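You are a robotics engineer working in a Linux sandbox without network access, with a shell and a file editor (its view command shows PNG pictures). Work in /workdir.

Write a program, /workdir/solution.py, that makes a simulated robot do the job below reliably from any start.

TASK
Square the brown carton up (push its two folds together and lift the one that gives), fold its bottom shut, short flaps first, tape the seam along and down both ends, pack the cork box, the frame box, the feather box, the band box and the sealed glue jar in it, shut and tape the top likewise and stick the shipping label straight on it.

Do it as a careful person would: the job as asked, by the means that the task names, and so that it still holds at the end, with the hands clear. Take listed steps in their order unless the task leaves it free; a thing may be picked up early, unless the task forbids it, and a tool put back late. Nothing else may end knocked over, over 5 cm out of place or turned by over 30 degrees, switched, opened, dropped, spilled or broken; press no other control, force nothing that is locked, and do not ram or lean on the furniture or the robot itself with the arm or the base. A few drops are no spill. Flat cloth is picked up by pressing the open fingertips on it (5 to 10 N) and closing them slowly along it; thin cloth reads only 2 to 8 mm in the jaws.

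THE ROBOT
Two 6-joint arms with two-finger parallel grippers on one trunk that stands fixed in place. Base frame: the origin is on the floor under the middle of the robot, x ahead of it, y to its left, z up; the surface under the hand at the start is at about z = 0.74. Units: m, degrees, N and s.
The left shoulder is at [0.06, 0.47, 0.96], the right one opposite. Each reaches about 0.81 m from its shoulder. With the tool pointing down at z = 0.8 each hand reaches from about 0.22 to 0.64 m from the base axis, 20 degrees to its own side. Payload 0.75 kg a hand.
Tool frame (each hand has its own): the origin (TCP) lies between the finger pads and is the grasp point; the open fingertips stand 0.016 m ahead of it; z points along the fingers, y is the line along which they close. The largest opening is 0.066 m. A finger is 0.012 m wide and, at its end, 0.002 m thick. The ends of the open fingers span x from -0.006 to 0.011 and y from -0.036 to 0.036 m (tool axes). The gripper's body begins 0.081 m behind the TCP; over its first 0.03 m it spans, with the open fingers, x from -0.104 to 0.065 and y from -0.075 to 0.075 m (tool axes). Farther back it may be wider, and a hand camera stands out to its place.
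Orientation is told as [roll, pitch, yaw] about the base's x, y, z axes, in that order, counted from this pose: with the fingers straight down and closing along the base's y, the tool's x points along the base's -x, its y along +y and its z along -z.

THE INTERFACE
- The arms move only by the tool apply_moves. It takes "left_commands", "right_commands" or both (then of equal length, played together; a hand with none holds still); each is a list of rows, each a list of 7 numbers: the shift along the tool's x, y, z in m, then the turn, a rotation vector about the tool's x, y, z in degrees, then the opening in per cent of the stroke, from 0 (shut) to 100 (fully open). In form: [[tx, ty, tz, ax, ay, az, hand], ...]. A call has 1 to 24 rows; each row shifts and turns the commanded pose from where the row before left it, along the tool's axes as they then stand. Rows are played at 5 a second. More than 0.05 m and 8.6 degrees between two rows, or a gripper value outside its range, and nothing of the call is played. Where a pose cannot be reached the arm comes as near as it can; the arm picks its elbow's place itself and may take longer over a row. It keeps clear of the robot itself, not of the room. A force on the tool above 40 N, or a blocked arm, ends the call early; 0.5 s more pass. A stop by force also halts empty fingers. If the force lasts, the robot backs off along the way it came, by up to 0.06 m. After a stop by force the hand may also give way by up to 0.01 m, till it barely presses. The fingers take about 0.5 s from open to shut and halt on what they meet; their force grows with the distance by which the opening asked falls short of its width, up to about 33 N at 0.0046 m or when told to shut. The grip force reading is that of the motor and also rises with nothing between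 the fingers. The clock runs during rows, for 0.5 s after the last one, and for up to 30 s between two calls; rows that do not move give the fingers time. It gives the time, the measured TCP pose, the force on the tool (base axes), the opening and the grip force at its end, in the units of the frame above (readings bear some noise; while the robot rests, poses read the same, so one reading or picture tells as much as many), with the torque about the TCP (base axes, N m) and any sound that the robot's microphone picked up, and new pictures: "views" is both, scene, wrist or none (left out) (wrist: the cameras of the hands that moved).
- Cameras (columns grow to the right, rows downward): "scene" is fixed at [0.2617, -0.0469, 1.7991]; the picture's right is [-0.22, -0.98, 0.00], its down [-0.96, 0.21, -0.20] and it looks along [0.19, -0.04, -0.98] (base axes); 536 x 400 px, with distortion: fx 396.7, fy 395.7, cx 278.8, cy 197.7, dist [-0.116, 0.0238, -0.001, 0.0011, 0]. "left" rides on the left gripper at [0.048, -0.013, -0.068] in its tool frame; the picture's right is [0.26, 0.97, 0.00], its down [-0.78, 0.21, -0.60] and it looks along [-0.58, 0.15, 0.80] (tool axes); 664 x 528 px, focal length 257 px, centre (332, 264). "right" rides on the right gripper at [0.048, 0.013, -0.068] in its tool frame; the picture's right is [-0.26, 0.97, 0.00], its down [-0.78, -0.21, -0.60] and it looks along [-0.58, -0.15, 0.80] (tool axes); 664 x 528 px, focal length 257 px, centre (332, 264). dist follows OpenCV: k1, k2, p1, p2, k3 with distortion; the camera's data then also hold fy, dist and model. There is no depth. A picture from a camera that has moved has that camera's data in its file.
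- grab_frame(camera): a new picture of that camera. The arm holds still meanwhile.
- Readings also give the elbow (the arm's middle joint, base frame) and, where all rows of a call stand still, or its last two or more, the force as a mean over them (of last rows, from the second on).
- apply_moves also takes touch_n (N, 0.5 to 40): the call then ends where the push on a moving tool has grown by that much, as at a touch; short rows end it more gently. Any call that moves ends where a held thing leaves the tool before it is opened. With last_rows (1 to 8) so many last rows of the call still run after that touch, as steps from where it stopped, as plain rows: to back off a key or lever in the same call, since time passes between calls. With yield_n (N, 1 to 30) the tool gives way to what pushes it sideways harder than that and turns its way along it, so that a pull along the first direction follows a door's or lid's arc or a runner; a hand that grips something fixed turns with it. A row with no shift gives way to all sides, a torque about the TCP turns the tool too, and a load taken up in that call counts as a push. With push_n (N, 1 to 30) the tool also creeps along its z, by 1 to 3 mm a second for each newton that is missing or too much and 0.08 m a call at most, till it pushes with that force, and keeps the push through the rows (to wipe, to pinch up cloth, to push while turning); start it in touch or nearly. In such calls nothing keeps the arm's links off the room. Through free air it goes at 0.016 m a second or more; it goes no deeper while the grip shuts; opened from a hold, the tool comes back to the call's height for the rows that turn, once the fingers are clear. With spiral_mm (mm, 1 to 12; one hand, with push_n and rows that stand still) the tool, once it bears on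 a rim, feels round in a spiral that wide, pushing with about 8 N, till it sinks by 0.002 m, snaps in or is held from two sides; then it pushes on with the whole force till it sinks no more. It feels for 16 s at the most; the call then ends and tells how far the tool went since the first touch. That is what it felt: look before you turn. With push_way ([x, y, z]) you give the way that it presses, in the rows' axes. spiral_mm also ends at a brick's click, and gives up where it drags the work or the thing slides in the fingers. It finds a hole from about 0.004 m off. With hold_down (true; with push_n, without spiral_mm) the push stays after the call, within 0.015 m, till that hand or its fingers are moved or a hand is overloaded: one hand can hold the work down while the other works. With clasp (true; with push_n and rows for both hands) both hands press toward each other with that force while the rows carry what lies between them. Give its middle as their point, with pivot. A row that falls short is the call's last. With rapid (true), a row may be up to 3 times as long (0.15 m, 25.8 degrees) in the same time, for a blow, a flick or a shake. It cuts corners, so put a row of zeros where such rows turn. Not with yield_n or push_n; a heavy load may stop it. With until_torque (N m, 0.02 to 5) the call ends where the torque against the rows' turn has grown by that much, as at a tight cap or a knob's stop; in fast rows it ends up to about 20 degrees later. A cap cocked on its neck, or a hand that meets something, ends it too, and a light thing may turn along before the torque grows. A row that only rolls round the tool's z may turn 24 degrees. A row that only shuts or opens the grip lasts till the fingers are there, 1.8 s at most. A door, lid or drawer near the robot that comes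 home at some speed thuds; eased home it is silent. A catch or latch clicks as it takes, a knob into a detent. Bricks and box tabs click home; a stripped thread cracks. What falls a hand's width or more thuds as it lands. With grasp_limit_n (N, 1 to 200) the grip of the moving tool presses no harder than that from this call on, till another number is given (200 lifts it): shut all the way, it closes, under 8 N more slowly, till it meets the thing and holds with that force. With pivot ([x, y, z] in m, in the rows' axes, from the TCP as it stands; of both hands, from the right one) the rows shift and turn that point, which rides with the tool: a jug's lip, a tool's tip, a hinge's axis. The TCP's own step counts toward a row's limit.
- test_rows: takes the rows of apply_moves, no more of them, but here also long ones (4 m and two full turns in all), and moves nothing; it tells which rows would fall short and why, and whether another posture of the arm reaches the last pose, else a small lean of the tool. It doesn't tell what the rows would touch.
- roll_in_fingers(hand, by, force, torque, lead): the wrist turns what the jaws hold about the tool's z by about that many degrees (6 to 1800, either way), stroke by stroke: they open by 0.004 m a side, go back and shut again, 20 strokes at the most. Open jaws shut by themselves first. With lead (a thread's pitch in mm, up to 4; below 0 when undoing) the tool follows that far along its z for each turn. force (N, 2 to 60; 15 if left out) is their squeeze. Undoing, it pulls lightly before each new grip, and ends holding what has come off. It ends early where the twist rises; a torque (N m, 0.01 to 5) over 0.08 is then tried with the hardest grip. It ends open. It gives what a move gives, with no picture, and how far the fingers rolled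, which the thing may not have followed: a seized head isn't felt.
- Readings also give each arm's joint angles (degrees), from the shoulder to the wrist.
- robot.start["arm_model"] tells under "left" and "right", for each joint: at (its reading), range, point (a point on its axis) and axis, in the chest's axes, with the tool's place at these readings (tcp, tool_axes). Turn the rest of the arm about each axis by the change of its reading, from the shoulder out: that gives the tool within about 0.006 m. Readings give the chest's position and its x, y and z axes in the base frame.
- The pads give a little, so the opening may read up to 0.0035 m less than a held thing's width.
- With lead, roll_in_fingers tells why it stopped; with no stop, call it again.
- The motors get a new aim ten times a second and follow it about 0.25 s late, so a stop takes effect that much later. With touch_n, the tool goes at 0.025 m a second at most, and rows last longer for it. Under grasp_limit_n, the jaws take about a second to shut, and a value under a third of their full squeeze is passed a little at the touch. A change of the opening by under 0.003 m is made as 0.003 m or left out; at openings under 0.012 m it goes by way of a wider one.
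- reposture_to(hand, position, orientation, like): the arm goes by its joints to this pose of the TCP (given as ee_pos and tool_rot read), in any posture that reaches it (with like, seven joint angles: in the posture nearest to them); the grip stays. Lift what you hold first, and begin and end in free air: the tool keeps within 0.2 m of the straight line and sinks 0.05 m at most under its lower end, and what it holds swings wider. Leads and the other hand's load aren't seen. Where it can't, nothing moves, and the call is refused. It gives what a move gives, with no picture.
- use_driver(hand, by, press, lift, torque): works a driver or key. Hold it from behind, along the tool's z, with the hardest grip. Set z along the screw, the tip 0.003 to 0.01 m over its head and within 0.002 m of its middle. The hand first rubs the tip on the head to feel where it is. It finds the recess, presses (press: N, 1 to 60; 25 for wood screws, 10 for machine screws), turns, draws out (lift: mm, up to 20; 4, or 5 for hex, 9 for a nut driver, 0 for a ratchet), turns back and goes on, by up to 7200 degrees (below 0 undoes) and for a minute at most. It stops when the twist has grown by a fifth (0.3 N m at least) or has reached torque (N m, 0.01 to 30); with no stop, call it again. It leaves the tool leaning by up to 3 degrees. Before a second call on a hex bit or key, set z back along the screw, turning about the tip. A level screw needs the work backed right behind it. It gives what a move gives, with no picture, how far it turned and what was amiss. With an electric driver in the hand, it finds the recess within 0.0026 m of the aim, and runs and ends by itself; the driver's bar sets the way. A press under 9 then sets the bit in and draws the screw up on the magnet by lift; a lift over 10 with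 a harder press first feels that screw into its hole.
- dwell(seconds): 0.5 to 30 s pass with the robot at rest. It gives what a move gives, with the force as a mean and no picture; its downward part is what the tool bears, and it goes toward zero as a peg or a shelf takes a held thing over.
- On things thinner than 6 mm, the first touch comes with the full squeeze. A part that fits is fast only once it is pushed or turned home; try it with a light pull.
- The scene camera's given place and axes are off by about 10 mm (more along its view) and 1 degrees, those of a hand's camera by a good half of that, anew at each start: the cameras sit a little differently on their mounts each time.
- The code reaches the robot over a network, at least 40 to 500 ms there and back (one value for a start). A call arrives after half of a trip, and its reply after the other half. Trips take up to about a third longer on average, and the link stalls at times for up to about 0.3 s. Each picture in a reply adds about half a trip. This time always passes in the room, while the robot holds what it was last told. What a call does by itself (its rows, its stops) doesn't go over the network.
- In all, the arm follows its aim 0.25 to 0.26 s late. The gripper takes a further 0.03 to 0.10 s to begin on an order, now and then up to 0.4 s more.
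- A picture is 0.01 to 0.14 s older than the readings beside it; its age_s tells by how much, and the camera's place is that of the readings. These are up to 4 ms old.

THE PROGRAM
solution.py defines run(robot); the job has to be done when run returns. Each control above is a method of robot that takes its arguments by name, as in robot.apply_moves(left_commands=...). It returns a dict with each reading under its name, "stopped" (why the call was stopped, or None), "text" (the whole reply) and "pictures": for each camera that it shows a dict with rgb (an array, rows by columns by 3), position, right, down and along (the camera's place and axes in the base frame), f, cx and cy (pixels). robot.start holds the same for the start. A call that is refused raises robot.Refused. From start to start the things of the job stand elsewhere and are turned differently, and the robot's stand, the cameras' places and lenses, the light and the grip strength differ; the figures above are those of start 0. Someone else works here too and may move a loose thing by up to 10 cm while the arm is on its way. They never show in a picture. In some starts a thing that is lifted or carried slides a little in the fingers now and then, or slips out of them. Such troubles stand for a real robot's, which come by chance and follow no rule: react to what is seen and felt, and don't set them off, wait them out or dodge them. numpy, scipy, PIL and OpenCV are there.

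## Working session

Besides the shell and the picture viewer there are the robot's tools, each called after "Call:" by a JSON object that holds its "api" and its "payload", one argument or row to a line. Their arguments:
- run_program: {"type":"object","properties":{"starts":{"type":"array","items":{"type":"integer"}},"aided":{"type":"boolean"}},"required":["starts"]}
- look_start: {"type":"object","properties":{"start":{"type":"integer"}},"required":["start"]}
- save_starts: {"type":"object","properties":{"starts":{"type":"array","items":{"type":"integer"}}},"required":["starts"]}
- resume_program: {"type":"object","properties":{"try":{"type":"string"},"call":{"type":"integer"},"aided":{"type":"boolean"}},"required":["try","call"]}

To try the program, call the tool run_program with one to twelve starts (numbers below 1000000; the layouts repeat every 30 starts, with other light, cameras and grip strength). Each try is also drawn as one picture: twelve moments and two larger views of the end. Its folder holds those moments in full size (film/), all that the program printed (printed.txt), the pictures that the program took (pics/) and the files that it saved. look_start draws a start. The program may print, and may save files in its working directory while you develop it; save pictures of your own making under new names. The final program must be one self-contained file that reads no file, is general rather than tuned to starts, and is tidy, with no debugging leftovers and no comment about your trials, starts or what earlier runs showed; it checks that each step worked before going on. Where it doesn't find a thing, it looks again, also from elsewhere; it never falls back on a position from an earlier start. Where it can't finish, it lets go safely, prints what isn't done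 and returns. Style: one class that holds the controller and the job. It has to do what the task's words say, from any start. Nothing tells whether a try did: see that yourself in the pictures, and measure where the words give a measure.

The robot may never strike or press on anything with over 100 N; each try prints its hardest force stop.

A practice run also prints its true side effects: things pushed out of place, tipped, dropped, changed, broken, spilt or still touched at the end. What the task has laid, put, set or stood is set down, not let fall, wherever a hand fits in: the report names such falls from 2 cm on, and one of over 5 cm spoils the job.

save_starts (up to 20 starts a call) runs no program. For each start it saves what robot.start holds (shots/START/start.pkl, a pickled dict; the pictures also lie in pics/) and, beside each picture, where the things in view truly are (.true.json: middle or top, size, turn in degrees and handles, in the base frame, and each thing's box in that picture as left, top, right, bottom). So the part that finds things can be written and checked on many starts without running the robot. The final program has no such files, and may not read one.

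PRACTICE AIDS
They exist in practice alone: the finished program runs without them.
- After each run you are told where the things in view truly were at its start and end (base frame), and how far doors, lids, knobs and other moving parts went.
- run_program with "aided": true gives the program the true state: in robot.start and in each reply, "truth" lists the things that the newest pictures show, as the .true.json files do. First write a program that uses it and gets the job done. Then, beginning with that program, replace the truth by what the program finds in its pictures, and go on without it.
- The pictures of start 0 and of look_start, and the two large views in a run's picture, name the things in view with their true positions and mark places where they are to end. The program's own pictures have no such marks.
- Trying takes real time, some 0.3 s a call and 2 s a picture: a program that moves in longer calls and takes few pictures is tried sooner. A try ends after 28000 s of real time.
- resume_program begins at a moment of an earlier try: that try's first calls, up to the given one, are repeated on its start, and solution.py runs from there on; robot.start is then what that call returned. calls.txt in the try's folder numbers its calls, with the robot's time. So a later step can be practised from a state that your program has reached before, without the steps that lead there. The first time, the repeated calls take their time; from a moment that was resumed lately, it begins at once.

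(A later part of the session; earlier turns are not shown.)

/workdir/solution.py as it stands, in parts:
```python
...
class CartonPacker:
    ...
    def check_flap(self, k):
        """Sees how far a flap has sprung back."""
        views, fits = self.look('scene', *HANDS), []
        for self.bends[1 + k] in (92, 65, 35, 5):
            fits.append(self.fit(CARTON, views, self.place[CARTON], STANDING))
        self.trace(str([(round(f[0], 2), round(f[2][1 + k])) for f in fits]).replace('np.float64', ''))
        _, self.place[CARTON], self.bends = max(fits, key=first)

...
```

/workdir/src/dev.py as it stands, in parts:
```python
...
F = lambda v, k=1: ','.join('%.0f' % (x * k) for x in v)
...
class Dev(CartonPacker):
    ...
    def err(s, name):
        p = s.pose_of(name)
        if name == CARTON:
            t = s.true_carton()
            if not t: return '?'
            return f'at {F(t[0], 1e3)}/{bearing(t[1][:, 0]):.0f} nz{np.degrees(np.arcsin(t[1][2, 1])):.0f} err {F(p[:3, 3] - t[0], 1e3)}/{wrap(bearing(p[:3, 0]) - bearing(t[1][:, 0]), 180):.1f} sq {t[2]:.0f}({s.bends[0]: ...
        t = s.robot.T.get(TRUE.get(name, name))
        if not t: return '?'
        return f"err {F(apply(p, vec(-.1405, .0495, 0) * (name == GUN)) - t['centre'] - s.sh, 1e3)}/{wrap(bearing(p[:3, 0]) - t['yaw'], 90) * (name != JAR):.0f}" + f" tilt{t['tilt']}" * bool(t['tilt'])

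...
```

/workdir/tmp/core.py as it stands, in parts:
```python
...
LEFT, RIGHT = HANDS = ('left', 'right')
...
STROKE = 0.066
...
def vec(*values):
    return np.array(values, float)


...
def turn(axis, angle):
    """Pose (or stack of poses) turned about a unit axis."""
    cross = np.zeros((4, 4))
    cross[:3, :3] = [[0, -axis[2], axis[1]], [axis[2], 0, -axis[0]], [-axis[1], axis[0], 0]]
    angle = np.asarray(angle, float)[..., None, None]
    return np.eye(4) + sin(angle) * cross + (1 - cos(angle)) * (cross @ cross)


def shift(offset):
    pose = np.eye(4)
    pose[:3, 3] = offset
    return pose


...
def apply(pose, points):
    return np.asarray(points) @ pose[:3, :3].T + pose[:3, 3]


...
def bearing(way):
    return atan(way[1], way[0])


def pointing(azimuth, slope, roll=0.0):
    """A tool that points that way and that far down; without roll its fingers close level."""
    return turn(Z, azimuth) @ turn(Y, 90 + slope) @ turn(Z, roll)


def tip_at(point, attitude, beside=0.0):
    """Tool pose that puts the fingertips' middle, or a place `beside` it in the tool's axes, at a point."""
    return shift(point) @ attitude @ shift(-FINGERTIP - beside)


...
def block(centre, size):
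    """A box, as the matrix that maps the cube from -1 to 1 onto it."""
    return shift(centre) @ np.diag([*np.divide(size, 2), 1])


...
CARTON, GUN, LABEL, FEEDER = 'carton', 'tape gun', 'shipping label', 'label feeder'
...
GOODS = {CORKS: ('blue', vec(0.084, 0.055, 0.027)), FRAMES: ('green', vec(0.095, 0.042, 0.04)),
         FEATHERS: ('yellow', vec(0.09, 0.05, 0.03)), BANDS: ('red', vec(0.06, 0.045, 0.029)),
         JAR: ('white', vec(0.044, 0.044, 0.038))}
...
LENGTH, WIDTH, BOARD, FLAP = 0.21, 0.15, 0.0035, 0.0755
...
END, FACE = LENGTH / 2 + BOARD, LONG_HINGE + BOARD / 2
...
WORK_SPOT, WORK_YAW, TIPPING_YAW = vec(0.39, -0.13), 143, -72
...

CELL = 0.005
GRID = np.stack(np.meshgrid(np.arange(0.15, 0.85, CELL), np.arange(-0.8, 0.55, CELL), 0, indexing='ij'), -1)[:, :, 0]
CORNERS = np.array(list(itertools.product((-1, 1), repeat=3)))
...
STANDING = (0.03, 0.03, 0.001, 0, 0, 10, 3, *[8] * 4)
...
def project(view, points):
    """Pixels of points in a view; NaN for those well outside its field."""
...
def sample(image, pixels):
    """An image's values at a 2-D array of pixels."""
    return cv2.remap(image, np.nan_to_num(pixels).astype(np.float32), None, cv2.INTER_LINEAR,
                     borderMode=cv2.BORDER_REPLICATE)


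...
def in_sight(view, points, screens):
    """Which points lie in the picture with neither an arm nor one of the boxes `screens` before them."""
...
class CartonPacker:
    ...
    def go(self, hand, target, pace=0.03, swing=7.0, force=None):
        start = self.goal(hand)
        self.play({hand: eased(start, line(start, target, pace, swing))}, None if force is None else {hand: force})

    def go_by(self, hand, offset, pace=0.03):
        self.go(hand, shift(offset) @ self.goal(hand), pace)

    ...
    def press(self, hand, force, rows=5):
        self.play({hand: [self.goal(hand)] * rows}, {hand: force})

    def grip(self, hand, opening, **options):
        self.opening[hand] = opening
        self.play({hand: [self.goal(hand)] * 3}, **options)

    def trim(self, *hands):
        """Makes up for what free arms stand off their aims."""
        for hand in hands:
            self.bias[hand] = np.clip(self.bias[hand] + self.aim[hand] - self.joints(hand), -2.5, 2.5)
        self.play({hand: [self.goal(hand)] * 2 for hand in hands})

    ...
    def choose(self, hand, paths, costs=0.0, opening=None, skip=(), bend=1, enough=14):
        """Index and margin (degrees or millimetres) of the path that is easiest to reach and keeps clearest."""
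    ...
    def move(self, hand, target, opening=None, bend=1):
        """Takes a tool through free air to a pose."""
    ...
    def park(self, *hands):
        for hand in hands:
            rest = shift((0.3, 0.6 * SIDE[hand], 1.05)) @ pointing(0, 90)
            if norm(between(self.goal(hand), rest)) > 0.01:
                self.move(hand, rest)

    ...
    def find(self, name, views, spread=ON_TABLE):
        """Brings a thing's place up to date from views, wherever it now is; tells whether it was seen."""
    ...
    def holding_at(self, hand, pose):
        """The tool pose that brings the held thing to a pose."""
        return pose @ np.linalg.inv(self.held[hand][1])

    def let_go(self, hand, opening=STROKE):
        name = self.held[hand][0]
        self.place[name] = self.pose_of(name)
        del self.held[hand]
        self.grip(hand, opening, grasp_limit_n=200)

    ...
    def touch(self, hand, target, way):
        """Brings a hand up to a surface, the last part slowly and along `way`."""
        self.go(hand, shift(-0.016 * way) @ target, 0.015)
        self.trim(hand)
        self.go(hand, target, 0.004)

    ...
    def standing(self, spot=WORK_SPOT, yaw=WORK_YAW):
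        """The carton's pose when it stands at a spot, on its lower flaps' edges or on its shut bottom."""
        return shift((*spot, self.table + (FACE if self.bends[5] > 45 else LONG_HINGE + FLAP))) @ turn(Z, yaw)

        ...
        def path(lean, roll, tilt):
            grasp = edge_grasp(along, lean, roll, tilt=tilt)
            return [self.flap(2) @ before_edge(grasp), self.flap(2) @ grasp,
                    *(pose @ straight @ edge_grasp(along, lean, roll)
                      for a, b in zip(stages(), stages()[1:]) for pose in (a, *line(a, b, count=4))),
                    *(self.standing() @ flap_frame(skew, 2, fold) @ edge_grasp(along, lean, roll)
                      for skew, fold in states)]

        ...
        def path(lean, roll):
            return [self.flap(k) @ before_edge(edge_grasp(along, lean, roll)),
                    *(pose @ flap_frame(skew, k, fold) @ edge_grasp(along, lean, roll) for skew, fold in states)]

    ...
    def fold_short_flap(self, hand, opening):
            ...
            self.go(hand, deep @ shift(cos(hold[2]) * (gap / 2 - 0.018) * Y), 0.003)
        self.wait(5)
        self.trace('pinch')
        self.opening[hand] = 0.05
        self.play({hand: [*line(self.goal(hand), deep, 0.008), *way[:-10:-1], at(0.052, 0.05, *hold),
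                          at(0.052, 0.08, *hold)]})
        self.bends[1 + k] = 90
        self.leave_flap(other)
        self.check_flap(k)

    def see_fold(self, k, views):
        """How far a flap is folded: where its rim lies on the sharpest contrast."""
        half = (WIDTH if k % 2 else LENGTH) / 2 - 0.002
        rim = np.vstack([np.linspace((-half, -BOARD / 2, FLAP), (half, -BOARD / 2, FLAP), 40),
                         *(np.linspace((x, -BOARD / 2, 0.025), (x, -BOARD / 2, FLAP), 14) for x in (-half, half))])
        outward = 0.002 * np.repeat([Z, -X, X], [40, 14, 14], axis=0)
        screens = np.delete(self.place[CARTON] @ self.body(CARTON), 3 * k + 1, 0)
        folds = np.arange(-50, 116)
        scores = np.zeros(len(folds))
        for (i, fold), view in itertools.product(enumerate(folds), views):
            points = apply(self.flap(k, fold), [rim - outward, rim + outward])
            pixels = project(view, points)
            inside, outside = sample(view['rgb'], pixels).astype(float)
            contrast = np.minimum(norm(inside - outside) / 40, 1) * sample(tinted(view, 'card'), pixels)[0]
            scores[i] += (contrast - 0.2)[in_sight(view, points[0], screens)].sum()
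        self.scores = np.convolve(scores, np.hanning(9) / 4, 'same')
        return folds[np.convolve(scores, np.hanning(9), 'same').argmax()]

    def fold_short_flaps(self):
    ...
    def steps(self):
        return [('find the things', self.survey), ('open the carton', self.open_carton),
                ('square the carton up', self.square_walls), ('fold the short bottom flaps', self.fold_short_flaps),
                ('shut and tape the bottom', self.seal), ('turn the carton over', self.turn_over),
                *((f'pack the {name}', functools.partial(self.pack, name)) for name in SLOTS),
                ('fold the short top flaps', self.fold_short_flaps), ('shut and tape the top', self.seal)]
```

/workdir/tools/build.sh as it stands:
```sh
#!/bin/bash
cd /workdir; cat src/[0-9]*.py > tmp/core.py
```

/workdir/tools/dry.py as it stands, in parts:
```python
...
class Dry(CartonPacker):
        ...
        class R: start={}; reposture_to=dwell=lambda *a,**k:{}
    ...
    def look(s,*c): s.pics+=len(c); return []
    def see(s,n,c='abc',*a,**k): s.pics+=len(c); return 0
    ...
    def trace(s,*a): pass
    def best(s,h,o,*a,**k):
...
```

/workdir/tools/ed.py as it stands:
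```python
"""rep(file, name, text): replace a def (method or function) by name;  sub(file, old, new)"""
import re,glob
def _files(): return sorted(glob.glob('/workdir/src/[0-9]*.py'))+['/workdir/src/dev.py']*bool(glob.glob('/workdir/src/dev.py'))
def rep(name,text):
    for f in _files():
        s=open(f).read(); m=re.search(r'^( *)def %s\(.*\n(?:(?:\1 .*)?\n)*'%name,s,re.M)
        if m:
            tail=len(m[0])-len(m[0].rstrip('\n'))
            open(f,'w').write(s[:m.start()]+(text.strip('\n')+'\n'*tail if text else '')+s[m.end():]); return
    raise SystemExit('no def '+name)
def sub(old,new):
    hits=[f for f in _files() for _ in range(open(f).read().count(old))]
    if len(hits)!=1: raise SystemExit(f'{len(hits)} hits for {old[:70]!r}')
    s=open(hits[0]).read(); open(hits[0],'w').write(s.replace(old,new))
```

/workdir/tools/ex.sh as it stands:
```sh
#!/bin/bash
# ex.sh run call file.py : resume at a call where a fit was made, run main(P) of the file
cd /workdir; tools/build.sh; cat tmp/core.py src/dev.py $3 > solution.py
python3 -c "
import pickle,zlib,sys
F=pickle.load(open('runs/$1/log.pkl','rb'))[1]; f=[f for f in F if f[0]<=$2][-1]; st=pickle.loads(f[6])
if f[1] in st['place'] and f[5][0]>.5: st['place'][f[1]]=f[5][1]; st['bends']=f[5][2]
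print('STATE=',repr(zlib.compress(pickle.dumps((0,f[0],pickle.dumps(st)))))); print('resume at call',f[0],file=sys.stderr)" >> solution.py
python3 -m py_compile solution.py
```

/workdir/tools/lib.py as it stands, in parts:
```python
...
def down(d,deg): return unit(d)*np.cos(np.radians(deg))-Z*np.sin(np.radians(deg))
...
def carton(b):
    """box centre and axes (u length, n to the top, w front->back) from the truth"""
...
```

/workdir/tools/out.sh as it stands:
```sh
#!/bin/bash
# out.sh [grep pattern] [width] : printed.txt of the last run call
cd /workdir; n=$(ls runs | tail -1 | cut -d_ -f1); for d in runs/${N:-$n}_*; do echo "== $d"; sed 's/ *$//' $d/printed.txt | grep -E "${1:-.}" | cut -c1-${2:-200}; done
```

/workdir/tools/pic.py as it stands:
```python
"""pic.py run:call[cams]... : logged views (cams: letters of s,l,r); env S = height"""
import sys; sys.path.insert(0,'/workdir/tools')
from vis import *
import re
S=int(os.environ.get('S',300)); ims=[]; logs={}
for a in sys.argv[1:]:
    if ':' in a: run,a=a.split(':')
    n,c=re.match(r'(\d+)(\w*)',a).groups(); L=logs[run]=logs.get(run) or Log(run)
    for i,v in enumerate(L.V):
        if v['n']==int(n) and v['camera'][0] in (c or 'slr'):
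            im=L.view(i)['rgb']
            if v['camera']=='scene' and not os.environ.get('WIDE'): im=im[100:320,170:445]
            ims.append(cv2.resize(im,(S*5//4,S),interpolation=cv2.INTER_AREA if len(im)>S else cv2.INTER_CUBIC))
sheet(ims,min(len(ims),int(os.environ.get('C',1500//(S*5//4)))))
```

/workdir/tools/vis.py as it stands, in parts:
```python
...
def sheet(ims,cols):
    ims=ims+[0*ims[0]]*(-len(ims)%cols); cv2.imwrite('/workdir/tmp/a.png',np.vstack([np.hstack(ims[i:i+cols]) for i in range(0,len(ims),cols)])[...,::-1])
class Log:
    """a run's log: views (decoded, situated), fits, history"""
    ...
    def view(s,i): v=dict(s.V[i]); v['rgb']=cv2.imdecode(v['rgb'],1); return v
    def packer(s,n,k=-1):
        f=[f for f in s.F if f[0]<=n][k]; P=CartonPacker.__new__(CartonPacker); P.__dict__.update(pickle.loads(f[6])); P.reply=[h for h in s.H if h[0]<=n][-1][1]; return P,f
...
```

```bash
cd /workdir; cat > tmp/e.py <<'EOF'
import sys; sys.path.insert(0,'tools')
from ed import *
sub('''        self.scores = np.convolve(scores, np.hanning(9) / 4, 'same')
        return folds[np.convolve(scores, np.hanning(9), 'same').argmax()]
''','''        scores = np.convolve(scores, np.hanning(9) / 4, 'same')
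        return folds[scores.argmax()] if scores.max() > 30 else 0
''')
sub('''        self.check_flap(k)
''','''        views = self.look('scene', *HANDS)
        self.find(CARTON, views, STANDING)
        self.bends[1 + k] = self.see_fold(k, views)
        self.trace('fold %d' % self.bends[1 + k])
''')
sub('''"""How far a flap is folded: where its rim lies on the sharpest contrast."""
        half = (WIDTH if k % 2 else LENGTH) / 2 - 0.002''','''"""How far a short flap is folded: where its rim lies on the sharpest contrast."""
        half = WIDTH / 2 - 0.002''')
sub("folds = np.arange(-50, 116)","folds = np.arange(116)")
EOF
python3 tmp/e.py; tools/build.sh; grep -v NOTE runs/07[0-3]_start0/printed.txt | grep -E "u,m,z| in | shut | pull | out | up " | cut -c1-190; cat > tmp/t.py <<'EOF'
import sys; sys.path.insert(0,'/workdir/tools')
from dry import *
for k in range(30):
    P=Dry(k); P.packed=list(GOODS); P.bends=np.full(9,90.); P.place[CARTON]=P.standing(); L=P.place[LABEL]; spot=P.place[CARTON]@shift((0,-.03,FACE))@turn(Z,180); R=[]
    for sw,side,bend in itertools.product((0,-15,15,-30,30,-45),(1,-1),(1,-1)):
        g=tip_at((-.045,0,0),pointing(0,25,90*side)@turn(Y,sw*side))
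        a=P.choose(LEFT,[[L@shift(o)@g for o in ((0,0,0),(-.03,0,0),(-.1,0,.04))]],0,.033,[LABEL,FEEDER],bend,20)[1]
        b=P.choose(LEFT,[[spot@shift(o)@g for o in ((.023,0,.1),(0,0,.012),(-.04,0,.012))]],0,.01,[LABEL],bend,20)[1]
        R.append((-min(a,b,12)+.1*abs(sw),sw,side,bend,round(a),round(b)))
    print(k,L[:2,3].round(2),round(bearing(L[:3,0])),[r[1:] for r in sorted(R)[:3]])
EOF
python3 tmp/t.py
```

```text
runs/071_start0/printed.txt:ERR RuntimeError('STOP stopped in row 5 (left hand): the arm was blocked (hand on something outside); the commanded pose is now the measured one') [177, 400, 135]
runs/072_start0/printed.txt:323 in [0.5727, 0.1223, 0.817] -110.0 0 [0.076, 0.114, 0.0] tcp [0.515  0.1385 0.8231] g 0.0331 [-6.   4.4  2.9] 
runs/072_start0/printed.txt:325 shut [0.5757, 0.1233, 0.824] -107.0 0 [0.076, 0.114, 0.0] tcp [0.5186 0.1354 0.8317] g 0.0004 [-9.1  7.3 13.4] 
runs/072_start0/printed.txt:326 pull [0.5467, 0.1363, 0.826] -105.0 2 [0.076, 0.114, 0.0] tcp [0.4897 0.1489 0.8349] g 0.0 [ 7.4 -5.2 -4.8] 
runs/072_start0/printed.txt:328 out [0.4697, 0.1633, 0.831] -105.0 39 [0.076, 0.114, 0.0] tcp [0.4221 0.174  0.8642] g 0.0 [ 5.2 -4.2 -5. ] 
runs/072_start0/printed.txt:330 up [0.4697, 0.1643, 1.028] -105.0 39 [0.076, 0.114, 0.0] tcp [0.4216 0.1755 1.0618] g 0.0 [ 0.2  0.4 -3.8] 
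runs/073_start0/printed.txt:335 over u,m,z [-14.  -3.  73.] -116.0 39 [0.959, 1.025] g 0.0 [-1.4  5.4  1. ] [ 9.3  1.7 -1.3] 
runs/073_start0/printed.txt:337 0.064 u,m,z [-15.   2.  39.] -117.0 39 [0.925, 0.992] g 0.0 [-0.3 -2.5  3.6] [ 9.   2.4 -0.6] 
runs/073_start0/printed.txt:339 0.045 u,m,z [-10.  -1.  26.] -117.0 29 [0.919, 0.971] g 0.0 [ 1.2 -2.4  1.8] [ 8.2  3.8 -0.3] 
runs/073_start0/printed.txt:341 0.025 u,m,z [-4. -0. 16.] -117.0 17 [0.919, 0.952] g 0.0 [ 0.6 -2.   2.9] [ 8.   3.  -0.1] 
runs/073_start0/printed.txt:343 0.012 u,m,z [-2. -2. 10.] -117.0 5 [0.919, 0.94] g 0.0 [ 1.6 -1.6  2.8] [ 8.1  3.3 -1.6] 
runs/073_start0/printed.txt:347 pressed u,m,z [-2. -2. 10.] -117.0 6 [0.918, 0.939] g 0.0 [ 2.3 -1.2  2.3] [-2.4 -1.9 24.4] 
runs/073_start0/printed.txt:350 out u,m,z [-1. -3.  2.] -117.0 0 [0.918, 0.925] g 0.0101 [ 2.7 -9.4 -2.3] [-1.6 -2.  23.7] 
runs/073_start0/printed.txt:352 away u,m,z [-1. -3.  2.] -117.0 0 [0.918, 0.924] g 0.0101 [ 0.7 -8.8 -1.6] [-1.3 -1.8 23.9] 
runs/073_start0/printed.txt:355 lifted u,m,z [-1. -3.  0.] -117.0 0 [0.918, 0.92] g 0.0101 [-0.3 -8.2 -2.1] [-2.7 -1.7 -3.6] 
runs/073_start0/printed.txt:361 end u,m,z [-0. -4.  0.] -117.0 0 [0.918, 0.919] g 0.0101 [ 1.4 -8.2 -2.4] [-5.6 -6.  -4.5] 
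0 [0.57 0.12] -20 [(0, -1, -1, 20, 20), (0, 1, 1, 20, 20), (15, -1, -1, 20, 20)]
1 [ 0.59 -0.06] 19 [(-30, -1, -1, -16, 18), (-30, -1, 1, -16, 16), (-30, 1, 1, -17, 14)]
2 [ 0.59 -0.01] 18 [(-15, -1, -1, -17, 8), (-15, -1, 1, -17, 8), (-15, 1, -1, -17, 8)]
3 [0.6  0.04] 5 [(0, -1, -1, 13, 20), (0, -1, 1, 13, 10), (-30, -1, -1, 20, 18)]
4 [0.66 0.08] 21 [(-30, -1, -1, 16, 18), (-30, -1, 1, 16, 16), (-30, 1, -1, 15, 17)]
5 [0.65 0.2 ] -13 [(0, -1, -1, 20, 20), (0, 1, 1, 20, 20), (15, -1, -1, 20, 20)]
6 [0.47 0.09] 23 [(-30, -1, -1, 20, 18), (-30, -1, 1, 20, 16), (-30, 1, -1, 20, 17)]
7 [0.66 0.17] -8 [(0, -1, -1, 20, 20), (0, 1, 1, 20, 20), (15, -1, -1, 20, 20)]
8 [0.53 0.1 ] -34 [(0, -1, -1, 20, 20), (15, -1, -1, 20, 20), (15, 1, 1, 20, 20)]
9 [0.63 0.07] -8 [(0, -1, -1, 20, 20), (0, 1, 1, 18, 20), (15, -1, -1, 12, 20)]
10 [0.58 0.02] 1 [(-30, -1, -1, 20, 18), (-30, -1, 1, 20, 16), (-30, 1, -1, 13, 17)]
11 [0.62 0.2 ] 16 [(0, -1, -1, 20, 20), (0, 1, 1, 20, 20), (15, -1, -1, 15, 20)]
12 [0.59 0.01] -6 [(0, -1, -1, 13, 20), (0, -1, 1, 13, 10), (-30, -1, -1, 20, 18)]
13 [0.58 0.06] -11 [(0, -1, -1, 20, 20), (15, -1, -1, 18, 20), (0, -1, 1, 20, 10)]
14 [0.6  0.14] 3 [(0, -1, -1, 20, 20), (0, 1, 1, 20, 20), (15, -1, -1, 19, 20)]
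15 [0.6  0.09] -4 [(0, -1, -1, 20, 20), (0, 1, 1, 13, 20), (15, -1, -1, 16, 20)]
16 [0.59 0.18] -7 [(0, -1, -1, 20, 20), (0, 1, 1, 20, 20), (15, -1, -1, 20, 20)]
17 [0.62 0.18] 10 [(0, -1, -1, 20, 20), (0, 1, 1, 20, 20), (15, -1, -1, 17, 20)]
18 [0.61 0.2 ] -4 [(0, -1, -1, 20, 20), (0, 1, 1, 20, 20), (15, -1, -1, 20, 20)]
19 [0.6  0.19] -16 [(0, -1, -1, 20, 20), (0, 1, 1, 20, 20), (15, -1, -1, 20, 20)]
20 [0.58 0.12] 0 [(0, -1, -1, 20, 20), (0, 1, 1, 16, 20), (15, -1, -1, 19, 20)]
21 [0.56 0.03] 17 [(-45, -1, 1, 16, 20), (-45, 1, -1, 13, 20), (-45, 1, 1, 13, 9)]
22 [0.58 0.06] -27 [(0, -1, -1, 20, 20), (0, 1, 1, 20, 20), (15, -1, -1, 20, 20)]
23 [0.58 0.02] 0 [(-30, -1, -1, 20, 18), (-30, -1, 1, 20, 16), (-30, 1, -1, 13, 17)]
24 [0.62 0.06] -10 [(0, -1, -1, 20, 20), (0, 1, 1, 12, 20), (15, -1, -1, 14, 20)]
25 [0.62 0.11] -2 [(0, -1, -1, 20, 20), (0, 1, 1, 20, 20), (15, -1, -1, 15, 20)]
26 [0.6  0.09] -29 [(0, -1, -1, 20, 20), (0, 1, 1, 13, 20), (15, -1, -1, 20, 20)]
27 [0.61 0.06] -3 [(0, -1, -1, 19, 20), (0, -1, 1, 19, 10), (-30, -1, -1, 20, 18)]
28 [0.48 0.1 ] 1 [(0, -1, -1, 20, 20), (0, 1, 1, 12, 20), (0, -1, 1, 20, 10)]
29 [0.62 0.12] 12 [(0, -1, -1, 17, 20), (0, 1, 1, 16, 20), (0, -1, 1, 17, 10)]
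```

```bash
cd /workdir; cat > tmp/t.py <<'EOF'
import sys; sys.path.insert(0,'/workdir/tools')
from dry import *
for k in (1,2,21,10):
  for d in ((0,0),(.012,.012)):
    P=Dry(k); P.packed=list(GOODS); P.bends=np.full(9,90.); P.place[CARTON]=P.standing(WORK_SPOT+d); L=P.place[LABEL]; spot=P.place[CARTON]@shift((0,-.03,FACE))@turn(Z,180); R=[]
    for sl,sw,side,bend in itertools.product((25,35,45),(0,-15,15,-30,30,-45),(1,-1),(1,)):
        g=tip_at((-.045,0,0),pointing(0,sl,90*side)@turn(Y,sw*side))
        a=P.choose(LEFT,[[L@shift(o)@g for o in ((0,0,0),(-.015,0,.005),(-.03,0,.02),(-.06,0,.07))]],0,.033,[LABEL,FEEDER],bend,20)[1]
        g=tip_at((-.045,0,0),pointing(0,25,90*side)@turn(Y,sw*side))
        b=P.choose(LEFT,[[spot@shift(o)@g for o in ((.023,0,.1),(0,0,.012),(-.04,0,.012))]],0,.01,[LABEL],bend,20)[1]
        R.append((-min(a,b,12)+.1*abs(sw)+.2*sl,sl,sw,side,round(a),round(b)))
    print(k,L[:2,3].round(2),round(bearing(L[:3,0])),[r[1:] for r in sorted(R)[:4]])
EOF
python3 tmp/t.py; ls runs/072_start0/pics runs/073_start0/pics | grep png | tr '\n' ' '
```

```text
1 [ 0.59 -0.06] 19 [(25, -30, -1, -16, 16), (25, -30, 1, -16, 14), (45, -45, -1, -11, 20), (25, -45, 1, -16, 9)]
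1 [ 0.59 -0.06] 19 [(25, -30, 1, -17, 18), (25, -30, -1, -18, 19), (25, -45, -1, -18, 20), (25, -45, 1, -18, 9)]
2 [ 0.59 -0.01] 18 [(35, -45, -1, 17, 20), (25, -45, -1, 8, 20), (25, -45, 1, 7, 9), (35, -45, 1, 11, 9)]
2 [ 0.59 -0.01] 18 [(25, -45, -1, 3, 20), (45, -45, -1, 4, 20), (35, -45, -1, 2, 20), (45, -45, 1, 0, 9)]
21 [0.56 0.03] 17 [(25, -45, -1, 20, 20), (35, -45, -1, 20, 20), (45, -30, -1, 15, 16), (25, -45, 1, 13, 9)]
21 [0.56 0.03] 17 [(25, -45, -1, 14, 20), (35, -45, -1, 20, 20), (25, -45, 1, 13, 9), (45, -45, -1, 18, 20)]
10 [0.58 0.02] 1 [(25, 0, -1, 14, 10), (25, -30, -1, 20, 16), (25, -30, 1, 18, 14), (45, 0, 1, 15, 20)]
10 [0.58 0.02] 1 [(25, -30, -1, 20, 19), (25, -30, 1, 13, 18), (35, -30, -1, 18, 19), (35, -30, 1, 18, 18)]
367_left.png 367_right.png 367_scene.png 372_left.png 372_right.png 372_scene.png 375_left.png 375_right.png 375_scene.png 378_left.png 378_right.png 378_scene.png 380_left.png 380_right.png 380_scene.png 382_left.png 382_right.png 382_scene.png 387_left.png 387_right.png 387_scene.png 389_left.png 389_right.png 389_scene.png 391_left.png 391_right.png 391_scene.png 393_left.png 393_right.png 393_scene.png 395_left.png 395_right.png 395_scene.png 399_left.png 399_right.png 399_scene.png 402_left.png 402_right.png 402_scene.png 404_left.png 404_right.png 404_scene.png 407_left.png 407_right.png 407_scene.png 413_left.png 413_right.png 413_scene.png 
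```

```bash
cd /workdir; cat > src/78_label.py <<'EOF'

    # ------------------------------------------------------------------ labelling

    def label_spot(self):
        """Where the label belongs: on the far flap, along the seam."""
        return self.place[CARTON] @ shift((0, -0.03, FACE)) @ turn(Z, 180)

    def plan_label(self):
        """The margin with which the left hand can take the label and lay it, and how it best holds it."""
        holds = list(itertools.product((0, -15, 15, -30, 30, -45), (1, -1)))
        paths = [[*(self.place[LABEL] @ shift(offset) @ label_grasp(*hold) for offset in PEELING),
                  *(self.label_spot() @ shift(offset) @ label_grasp(*hold) for offset in LAYING)] for hold in holds]
        costs = 0.12 * np.abs(holds).sum(1)
        plans = {bend: self.choose(LEFT, paths, costs, 0.033, (LABEL, FEEDER, RIGHT), bend, 10) for bend in (1, -1)}
        bend = max(plans, key=lambda bend: plans[bend][1] - costs[plans[bend][0]])
        return plans[bend][1], label_grasp(*holds[plans[bend][0]]), bend

    def pull_carton(self, length):
        """The right hand hooks over the shut carton's far edge and draws it nearer."""
        def hook(inward, height):
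            return self.place[CARTON] @ tip_at((0, inward - WIDTH / 2 - 0.01, FACE + height), pointing(-90, 90))

        self.move(RIGHT, hook(-0.012, 0.03), STROKE)
        for place in ((-0.012, -0.022), (length, -0.022), (length - 0.012, -0.02), (length - 0.012, 0.06)):
            self.go(RIGHT, hook(*place), 0.006)
        self.place[CARTON] = self.place[CARTON] @ shift(length * Y)
        self.see(CARTON, ('scene', RIGHT))

    def take_label(self):
        """Peels the label off its feeder by the end that stands out."""
        for _ in range(6):
            margin, grasp, bend = self.plan_label()
            if margin < 4 and self.place[CARTON][0, 3] > self.edges[0] + 0.06:
                self.pull_carton(0.03)
                continue
            self.park(RIGHT)
            self.move(LEFT, self.place[LABEL] @ shift((-0.03, 0, 0.04)) @ grasp, 0.033, bend)
            if self.see(LABEL, ('scene', LEFT)) < 0.01:
                break
        label = self.place[LABEL]
        self.go(LEFT, label @ shift((-0.028, 0, 0.003)) @ grasp, 0.01)
        self.trim(LEFT)
        self.go(LEFT, label @ grasp, 0.004)
        self.trace('in', LABEL)
        self.trim(LEFT)
        self.grip(LEFT, 0)
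        self.trace('shut', LABEL)
        self.held[LEFT] = LABEL, np.linalg.inv(grasp)
        for offset in PEELING[1:]:
            self.go(LEFT, label @ shift(offset) @ grasp, 0.005)
            self.trace('peel', LABEL)

    def stick_label(self):
        """Lays the label on the top, far end first, and rubs it down."""
        def rubbing(along, height=0.0):
            return self.label_spot() @ tip_at((along, 0, height + 0.003), pointing(180, slope, roll))

        self.see(CARTON, ('scene',))
        self.take_label()
        self.move(LEFT, self.holding_at(LEFT, self.label_spot() @ shift(LAYING[0])), bend=None)
        slope, roll = self.best(RIGHT, itertools.product((58, 64), (0, 180)),
                                lambda *hold: [self.label_spot() @ tip_at((along, 0, 0), pointing(180, *hold))
                                               for along in (0.07, -0.055)], opening=0.058, skip=[LEFT])
        self.move(RIGHT, rubbing(0.09, 0.08), 0.058)
        self.see(CARTON, ('scene', RIGHT))
        self.trim(LEFT)
        self.look('scene', *HANDS)
        self.trace('over', LABEL)
        for offset in LAYING[1:]:
            self.go(LEFT, self.holding_at(LEFT, self.label_spot() @ shift(offset)), 0.005)
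        self.look('scene', *HANDS)
        self.trace('laid', LABEL)
        self.touch(RIGHT, rubbing(0.05), -Z)
        self.press(RIGHT, -7 * Z)
        self.go(RIGHT, rubbing(0.02), 0.004)
        self.let_go(LEFT, 0.012)
        self.place[LABEL] = self.label_spot()
        self.go_by(LEFT, -0.03 * self.label_spot()[:3, 0], 0.005)
        self.go_by(LEFT, 0.06 * (Z - self.label_spot()[:3, 0]))
        self.park(LEFT)
        self.trace('free', LABEL)
        self.go(RIGHT, rubbing(-0.055), 0.004)
        self.press(RIGHT, 0 * Z)
        self.go(RIGHT, rubbing(-0.05, 0.02), 0.01)
        self.trace('rubbed', LABEL)
        self.opening[RIGHT] = 0.018
        self.touch(RIGHT, rubbing(0.054), -Z)
        self.press(RIGHT, -7 * Z)
        self.go(RIGHT, rubbing(-0.055), 0.004)
        self.press(RIGHT, 0 * Z)
        self.go(RIGHT, rubbing(0.05, 0.1), 0.01)
        self.see(CARTON, ('scene', RIGHT))
        self.trace('end', LABEL)
        self.park(RIGHT)
        self.see(CARTON, ('scene',))
EOF
cat > tmp/e.py <<'EOF'
import sys; sys.path.insert(0,'tools')
from ed import *
sub('''CELL = 0.005
''','''def label_grasp(swing, side):
    """The tool on the label's free end, swung round in the plane of the pads."""
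    return tip_at((-0.045, 0, 0), pointing(0, 25, 90 * side) @ turn(Y, swing * side))


# The ways of the label's held end, off the feeder and on to the carton.
PEELING = ((0, 0, 0), (-0.02, 0, 0.008), (-0.04, 0, 0.03), (-0.06, 0, 0.11))
LAYING = ((0.023, 0, 0.1), (0.023, 0, 0.064), (0.012, 0, 0.045), (0.004, 0, 0.025), (0.001, 0, 0.012))

CELL = 0.005
''')
sub("('shut and tape the top', self.seal)]","('shut and tape the top', self.seal),\n                ('stick the label on', self.stick_label)]")
sub('''return f"err {F(apply(p, vec''','''if name == LABEL: return f"yaw {t['yaw'] + 90:.0f}({bearing(p[:3, 0]):.1f}) off {F((vec(*t['centre']) + s.sh - p[:3, 3]) @ p[:3, :3], 1e3)} tilt{t['tilt']} {t['foot_top_z']}"
        return f"err {F(apply(p, vec''')
EOF
python3 tmp/e.py; tools/build.sh; V=1 W=400 python3 tools/dry.py 13 13 0 1 2 21 10 4
```

```text
0 0s c567 p217 (0.39,-0.13,143) (58,0) HIT stick_label:1864 r -8 -1 HIT stick_label:1865 r -8 -1 HIT stick_label:1866 r -9 -1
1 0s c607 p230 (0.34,-0.20,143) LEE take_label:1834 l 1 [ 59.  69.  45.  96. -42.  25.] LEE take_label:1836 l 1 [ 59.  69.  45.  96. -42.  25.] LEE take_label:1837 l 1 [ 59.  69.  45.  96. -42.  25.] LEE take_label:1841 l 2 [ 59.  68.  45.  96. -42.  25.] (58,0) HIT stick_label:1864 r -11 -1 HIT stick_label:1865 r -11 -1 HIT stick_label:1866 r -9 -1
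2 0s c592 p224 (0.39,-0.13,143) (58,0) HIT stick_label:1864 r -11 -1 HIT stick_label:1865 r -11 -1 HIT stick_label:1866 r -9 -1
21 0s c572 p217 (0.39,-0.13,143) (58,0) HIT stick_label:1864 r -8 -1 HIT stick_label:1865 r -8 -1 HIT stick_label:1866 r -9 -1
10 0s c567 p217 (0.39,-0.13,143) (58,0) HIT stick_label:1864 r -8 -1 HIT stick_label:1865 r -8 -1 HIT stick_label:1866 r -9 -1
4 0s c568 p217 (0.39,-0.13,143) (58,0) HIT stick_label:1864 r -11 -1 HIT stick_label:1865 r -11 -1 HIT stick_label:1866 r -9 -1
```

```bash
cd /workdir; sed -i 's/(0, -15, 15, -30, 30, -45), (1, -1)/(0, -15, 15, -30, 30, -45, -60), (1, -1)/' src/78_label.py; cat > exp/g1.py <<'EOF'
def main(P):
    P.bends[[2,4]]=93,87
    return 12
EOF
tools/ex.sh 085_start0 642 exp/g1.py; V=1 W=300 python3 tools/dry.py 13 13 1
```

```text
1 0s c595 p226 (0.37,-0.15,143) (58,0) HIT stick_label:1864 r -8 -1 HIT stick_label:1865 r -8 -1 HIT stick_label:1866 r -9 -1resume at call 642
```

Call:
{"api": "resume_program", "payload": {
  "try": "085_start0",
  "call": 642,
  "aided": true
}}

```text
start 0: the program ran to its end; ended at 1811 s after 125 calls; force stops 0; side effects: order carton left is still touched; picture: runs/086_start0/film.png
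truly, at the start (base frame, m): brown carton middle [0.39, -0.174, 0.742], turned -68.0 degrees; cork box middle [0.325, 0.031, 0.753], turned 174.0 degrees; brown carton inside top [0.348, -0.191, 0.818], turned -68.0 degrees; frame box middle [0.448, 0.032, 0.76], turned 171.0 degrees; feather box middle [0.336, 0.216, 0.755], turned 150.0 degrees; band box middle [0.481, 0.24, 0.754], turned 179.0 degrees; sealed glue jar middle [0.467, 0.149, 0.759], turned -27.0 degrees; shipping label middle [0.568, 0.125, 0.815], turned -110.0 degrees; brown carton left bottom flap middle [0.3, -0.178, 0.748], turned to 0.0 degrees (shut 90.0, open 0.0); brown carton left wall middle [0.378, -0.146, 0.748], turned to 2.0 degrees (shut 90.0, open 0.0); brown carton front bottom flap middle [0.307, -0.208, 0.742], turned to 0.0 degrees (shut 90.0, open 0.0); brown carton left top flap middle [0.457, -0.115, 0.748], turned to 0.0 degrees (shut 90.0, open 0.0); brown carton front top flap middle [0.472, -0.141, 0.742], turned to 0.0 degrees (shut 90.0, open 0.0); brown carton back bottom flap middle [0.363, -0.347, 0.751], turned to 0.0 degrees (shut 90.0, open 0.0); brown carton back wall middle [0.446, -0.313, 0.751], turned to 178.0 degrees (shut 90.0, open 0.0); label feeder middle [0.593, 0.116, 0.777], turned -110.0 degrees
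truly, at the end (base frame, m): brown carton middle [0.331, 0.025, 0.793], turned -25.0 degrees; shipping label middle [0.314, -0.019, 0.845], turned -118.0 degrees; glued skirt middle [0.355, -0.758, 0.781], turned 90.0 degrees; glued skirt middle [0.445, -0.758, 0.781], turned 90.0 degrees; red tape gun middle [0.474, -0.523, 0.769], turned 12.0 degrees; glued skirt middle [0.4, -0.842, 0.781], turned 90.0 degrees; glued skirt middle [0.535, -0.758, 0.781], turned 90.0 degrees; glued skirt middle [0.49, -0.842, 0.781], turned 90.0 degrees; blank cork middle [0.335, -0.934, 0.757], turned -90.0 degrees
truly, parts that move: brown carton left bottom flap turns from 90 (shut) to 0 (open) degrees: 0 at the start, 0 to 89.9 on the way, 89.7 at the end; brown carton left wall turns from 90 (shut) to 0 (open) degrees: 2 at the start, 2 to 87.9 on the way, 87.8 at the end; brown carton front bottom flap turns from 90 (shut) to 0 (open) degrees: 0 at the start, 0 to 90.3 on the way, 89.9 at the end; brown carton left top flap turns from 90 (shut) to 0 (open) degrees: 0 at the start, -0.1 to 158.7 on the way, 92.4 at the end; brown carton front top flap turns from 90 (shut) to 0 (open) degrees: 0 at the start, -28.5 to 90.4 on the way, 90.3 at the end; brown carton back bottom flap turns from 90 (shut) to 0 (open) degrees: 0 at the start, 0 to 90.2 on the way, 90 at the end; brown carton back wall turns from 90 (shut) to 0 (open) degrees: 178 at the start, 92.1 to 178 on the way, 92.2 at the end; brown carton right wall turns from 90 (shut) to 0 (open) degrees: 87.9 at the start, 87.8 to 87.9 on the way, 87.8 at the end
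```

```bash
cd /workdir; tools/out.sh . 200
```

```text
== runs/086_start0
STEP 12 shut and tape the top call 642 11:38:05 cpu 0 pics 0
  646 see carto sh0.78 x1 d1 at 391,-129,795/-41 nz90 err -0,0,-2/-0.3 sq 88(92) bb90 rb90 bt-29 ft-28 rt87 lt93
  652 near at 397,-127,795/-40 nz90 err -7,-2,-2/-0.6 sq 88(92) bb90 rb90 bt90 rt90 lt93 l e6,-1,4 F0,2,4 r e0,2,1 F2,3,4
  660 see carto sh0.93 x1 d6 at 397,-127,795/-40 nz90 err -1,1,-1/-0.4 sq 88(92) lt93 bt90 ft90 rt91
  662 see tape  sh0.84 x1 d0 err -0,0,-0/-1
  665 see tape  sh0.71 x1 d0 err -0,0,-0/-1
  673 see carto sh0.90 x1 d1 at 397,-127,795/-40 nz90 err -2,0,-1/-0.7 sq 88(92) lt93 bt90 ft90 rt91
  676 wall err -2,-0,-4/-1 tilt90 l e-0,-4,3 F2,-4,22 r e3,-2,-1 F10,2,-5
  NOTE 677 ['heard: rip']
  NOTE 678 ['heard: rip']
  NOTE 683 ['heard: rip']
  NOTE 684 ['heard: rip, rip']
  684 top err -2,-2,-2/-21 tilt92 l e-0,-4,3 F1,-5,19 r e-0,-4,-1 F6,2,8
  NOTE 688 ['heard: rip, rip, rip, rip']
  691 edge at 397,-127,795/-40 nz90 err -2,0,-1/-0.7 sq 88(92) ft90 lt93 rt91 bt90 l e1,-2,4 F12,-13,25 r e2,-2,-2 F-0,-5,8
  NOTE 692 ['heard: rip']
  NOTE 698 ['heard: rip']
  698 near err 1,-0,-0/0 tilt90 l e1,-2,4 F12,-12,24 r e2,-1,-2 F-8,11,-3
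  NOTE 699 ['heard: rip, rip, snap, rip']
  NOTE 701 ['heard: snap']
  718 see tape  sh0.84 x1 d4 err -0,1,-0/-0
  719 see carto sh0.66 x1 d3 at 397,-126,795/-40 nz90 err 0,-1,-1/-0.3 sq 88(92) rt91 bt90
STEP 13 stick the label on call 719 11:42:29 cpu 4 pics 17
  720 see carto sh0.63 x1 d1 at 397,-126,795/-40 nz90 err 1,-2,-1/-0.3 sq 88(92) rt91 bt90
  725 see shipp sh0.96 x1 d1 yaw -20(-20.4) off 0,-0,0 tilt0 [0.814, 0.816]
  728 in yaw -20(-20.4) off 0,-0,0 tilt0 [0.814, 0.816] l e0,1,-1 F-5,4,4
  730 shut yaw -19(-20.4) off 2,1,7 tilt0 [0.815, 0.829] l e4,-1,8 F-8,8,12
  731 peel yaw -19(-20.0) off -3,-0,-1 tilt17 [0.812, 0.833] l e2,-0,-1 F6,-4,-6
  732 peel yaw -20(-20.1) off -3,0,-12 tilt19 [0.815, 0.852] l e2,-1,0 F5,-4,-6
  733 peel yaw -20(-20.1) off -11,-1,-27 tilt39 [0.866, 0.931] l e3,0,-0 F5,-5,-4
  736 see carto sh0.62 x1 d3 at 397,-126,795/-40 nz90 err -1,0,-1/-0.4 sq 88(92) rt91 ft90 lt93 bt90
  738 over yaw -43(-40.7) off -10,1,-27 tilt39 [0.883, 0.951] l e-1,-2,0 F2,-6,-1 r e2,-1,0 F-10,-4,-2
  743 laid yaw -43(-40.7) off -1,1,-4 tilt6 [0.845, 0.866] l e2,-2,3 F1,-2,2 r e2,-1,0 F-10,-5,-2
  753 free yaw -43(-40.7) off -5,2,1 tilt0 [0.844, 0.846] r e1,-2,1 F8,4,1
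  756 rubbed yaw -35(-40.7) off -67,-2,1 tilt0 [0.845, 0.846] r e-1,-1,-0 F-2,-0,-4
  765 see carto sh0.71 x2 d136 at 305,-48,795/-25 nz90 err -1,1,-1/0.2 sq 88(92) rt90 bt90 ft90 lt92
  765 end yaw -28(-40.7) off -127,-1,1 tilt0 [0.845, 0.846] r e-0,1,-1 F-10,-5,-2
  767 see carto sh0.29 x7 d1 ?
ALL DONE 767
END 11:44:43 cpu 6 pics 31
```

```bash
cd /workdir; C=3 S=330 python3 tools/pic.py 086_start0:738 743 765 720
```

```text
(no output)
```

View /workdir/tmp/a.png

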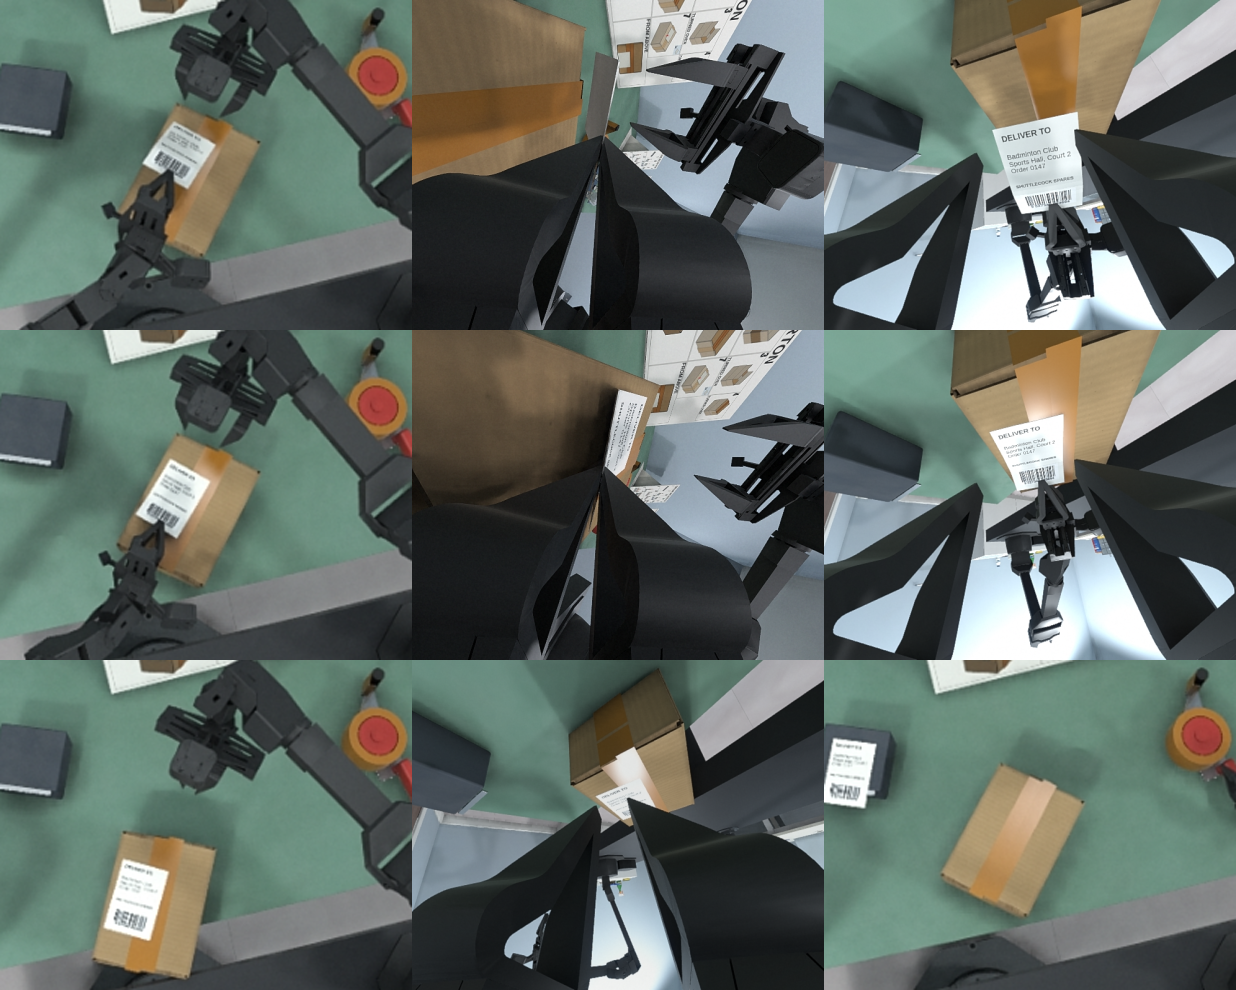

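```bash
cd /workdir; cat > tools/tape.py <<'EOF'
"""tape.py run:callcam ... : unfolded strip (far wall, top, near wall) as seen in logged views"""
import sys; sys.path.insert(0,'/workdir/tools')
from vis import *
import re
ims=[]; logs={}
for a in sys.argv[1:]:
    if ':' in a: run,a=a.split(':')
    n,c=re.match(r'(\d+)(\w*)',a).groups(); L=logs[run]=logs.get(run) or Log(run); P,f=L.packer(int(n))
    C=f[5][1] if f[1]==CARTON else P.place[CARTON]
    if C[2,2]<-.5: C=C@turn(Y,180)
    s,y=np.meshgrid(np.arange(-.21,.21,.0007),np.arange(.07,-.07,-.0007)); pts=apply(C,np.stack([np.clip(s,-END,END),y,FACE-np.maximum(abs(s)-END,0)],-1))
    for i,v in enumerate(L.V):
        if v['n']==int(n) and v['camera'][0] in (c or 'slr'):
            v=L.view(i); im=sample(v['rgb'],project(v,pts)); ok=in_sight(v,pts.reshape(-1,3),(C@block((0,0,0),(.213,.153,.1)))[None]).reshape(s.shape); im[~ok]=0
            h=cv2.cvtColor(cv2.GaussianBlur((im*v['gains']).astype(np.float32),(0,0),2),cv2.COLOR_RGB2HSV)[...,0]; g=cv2.applyColorMap(np.uint8(np.clip((h-18)*9,0,255)),cv2.COLORMAP_JET); g[~ok]=0
            im[100,::6]=255; im[::4,[145,455,74,526]]=255; ims+=[im,g]
sheet(ims,2)
EOF
python3 tools/tape.py 083_start0:299 084_start0:309lr 086_start0:720 738r 765r
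```

```text
(no output)
```

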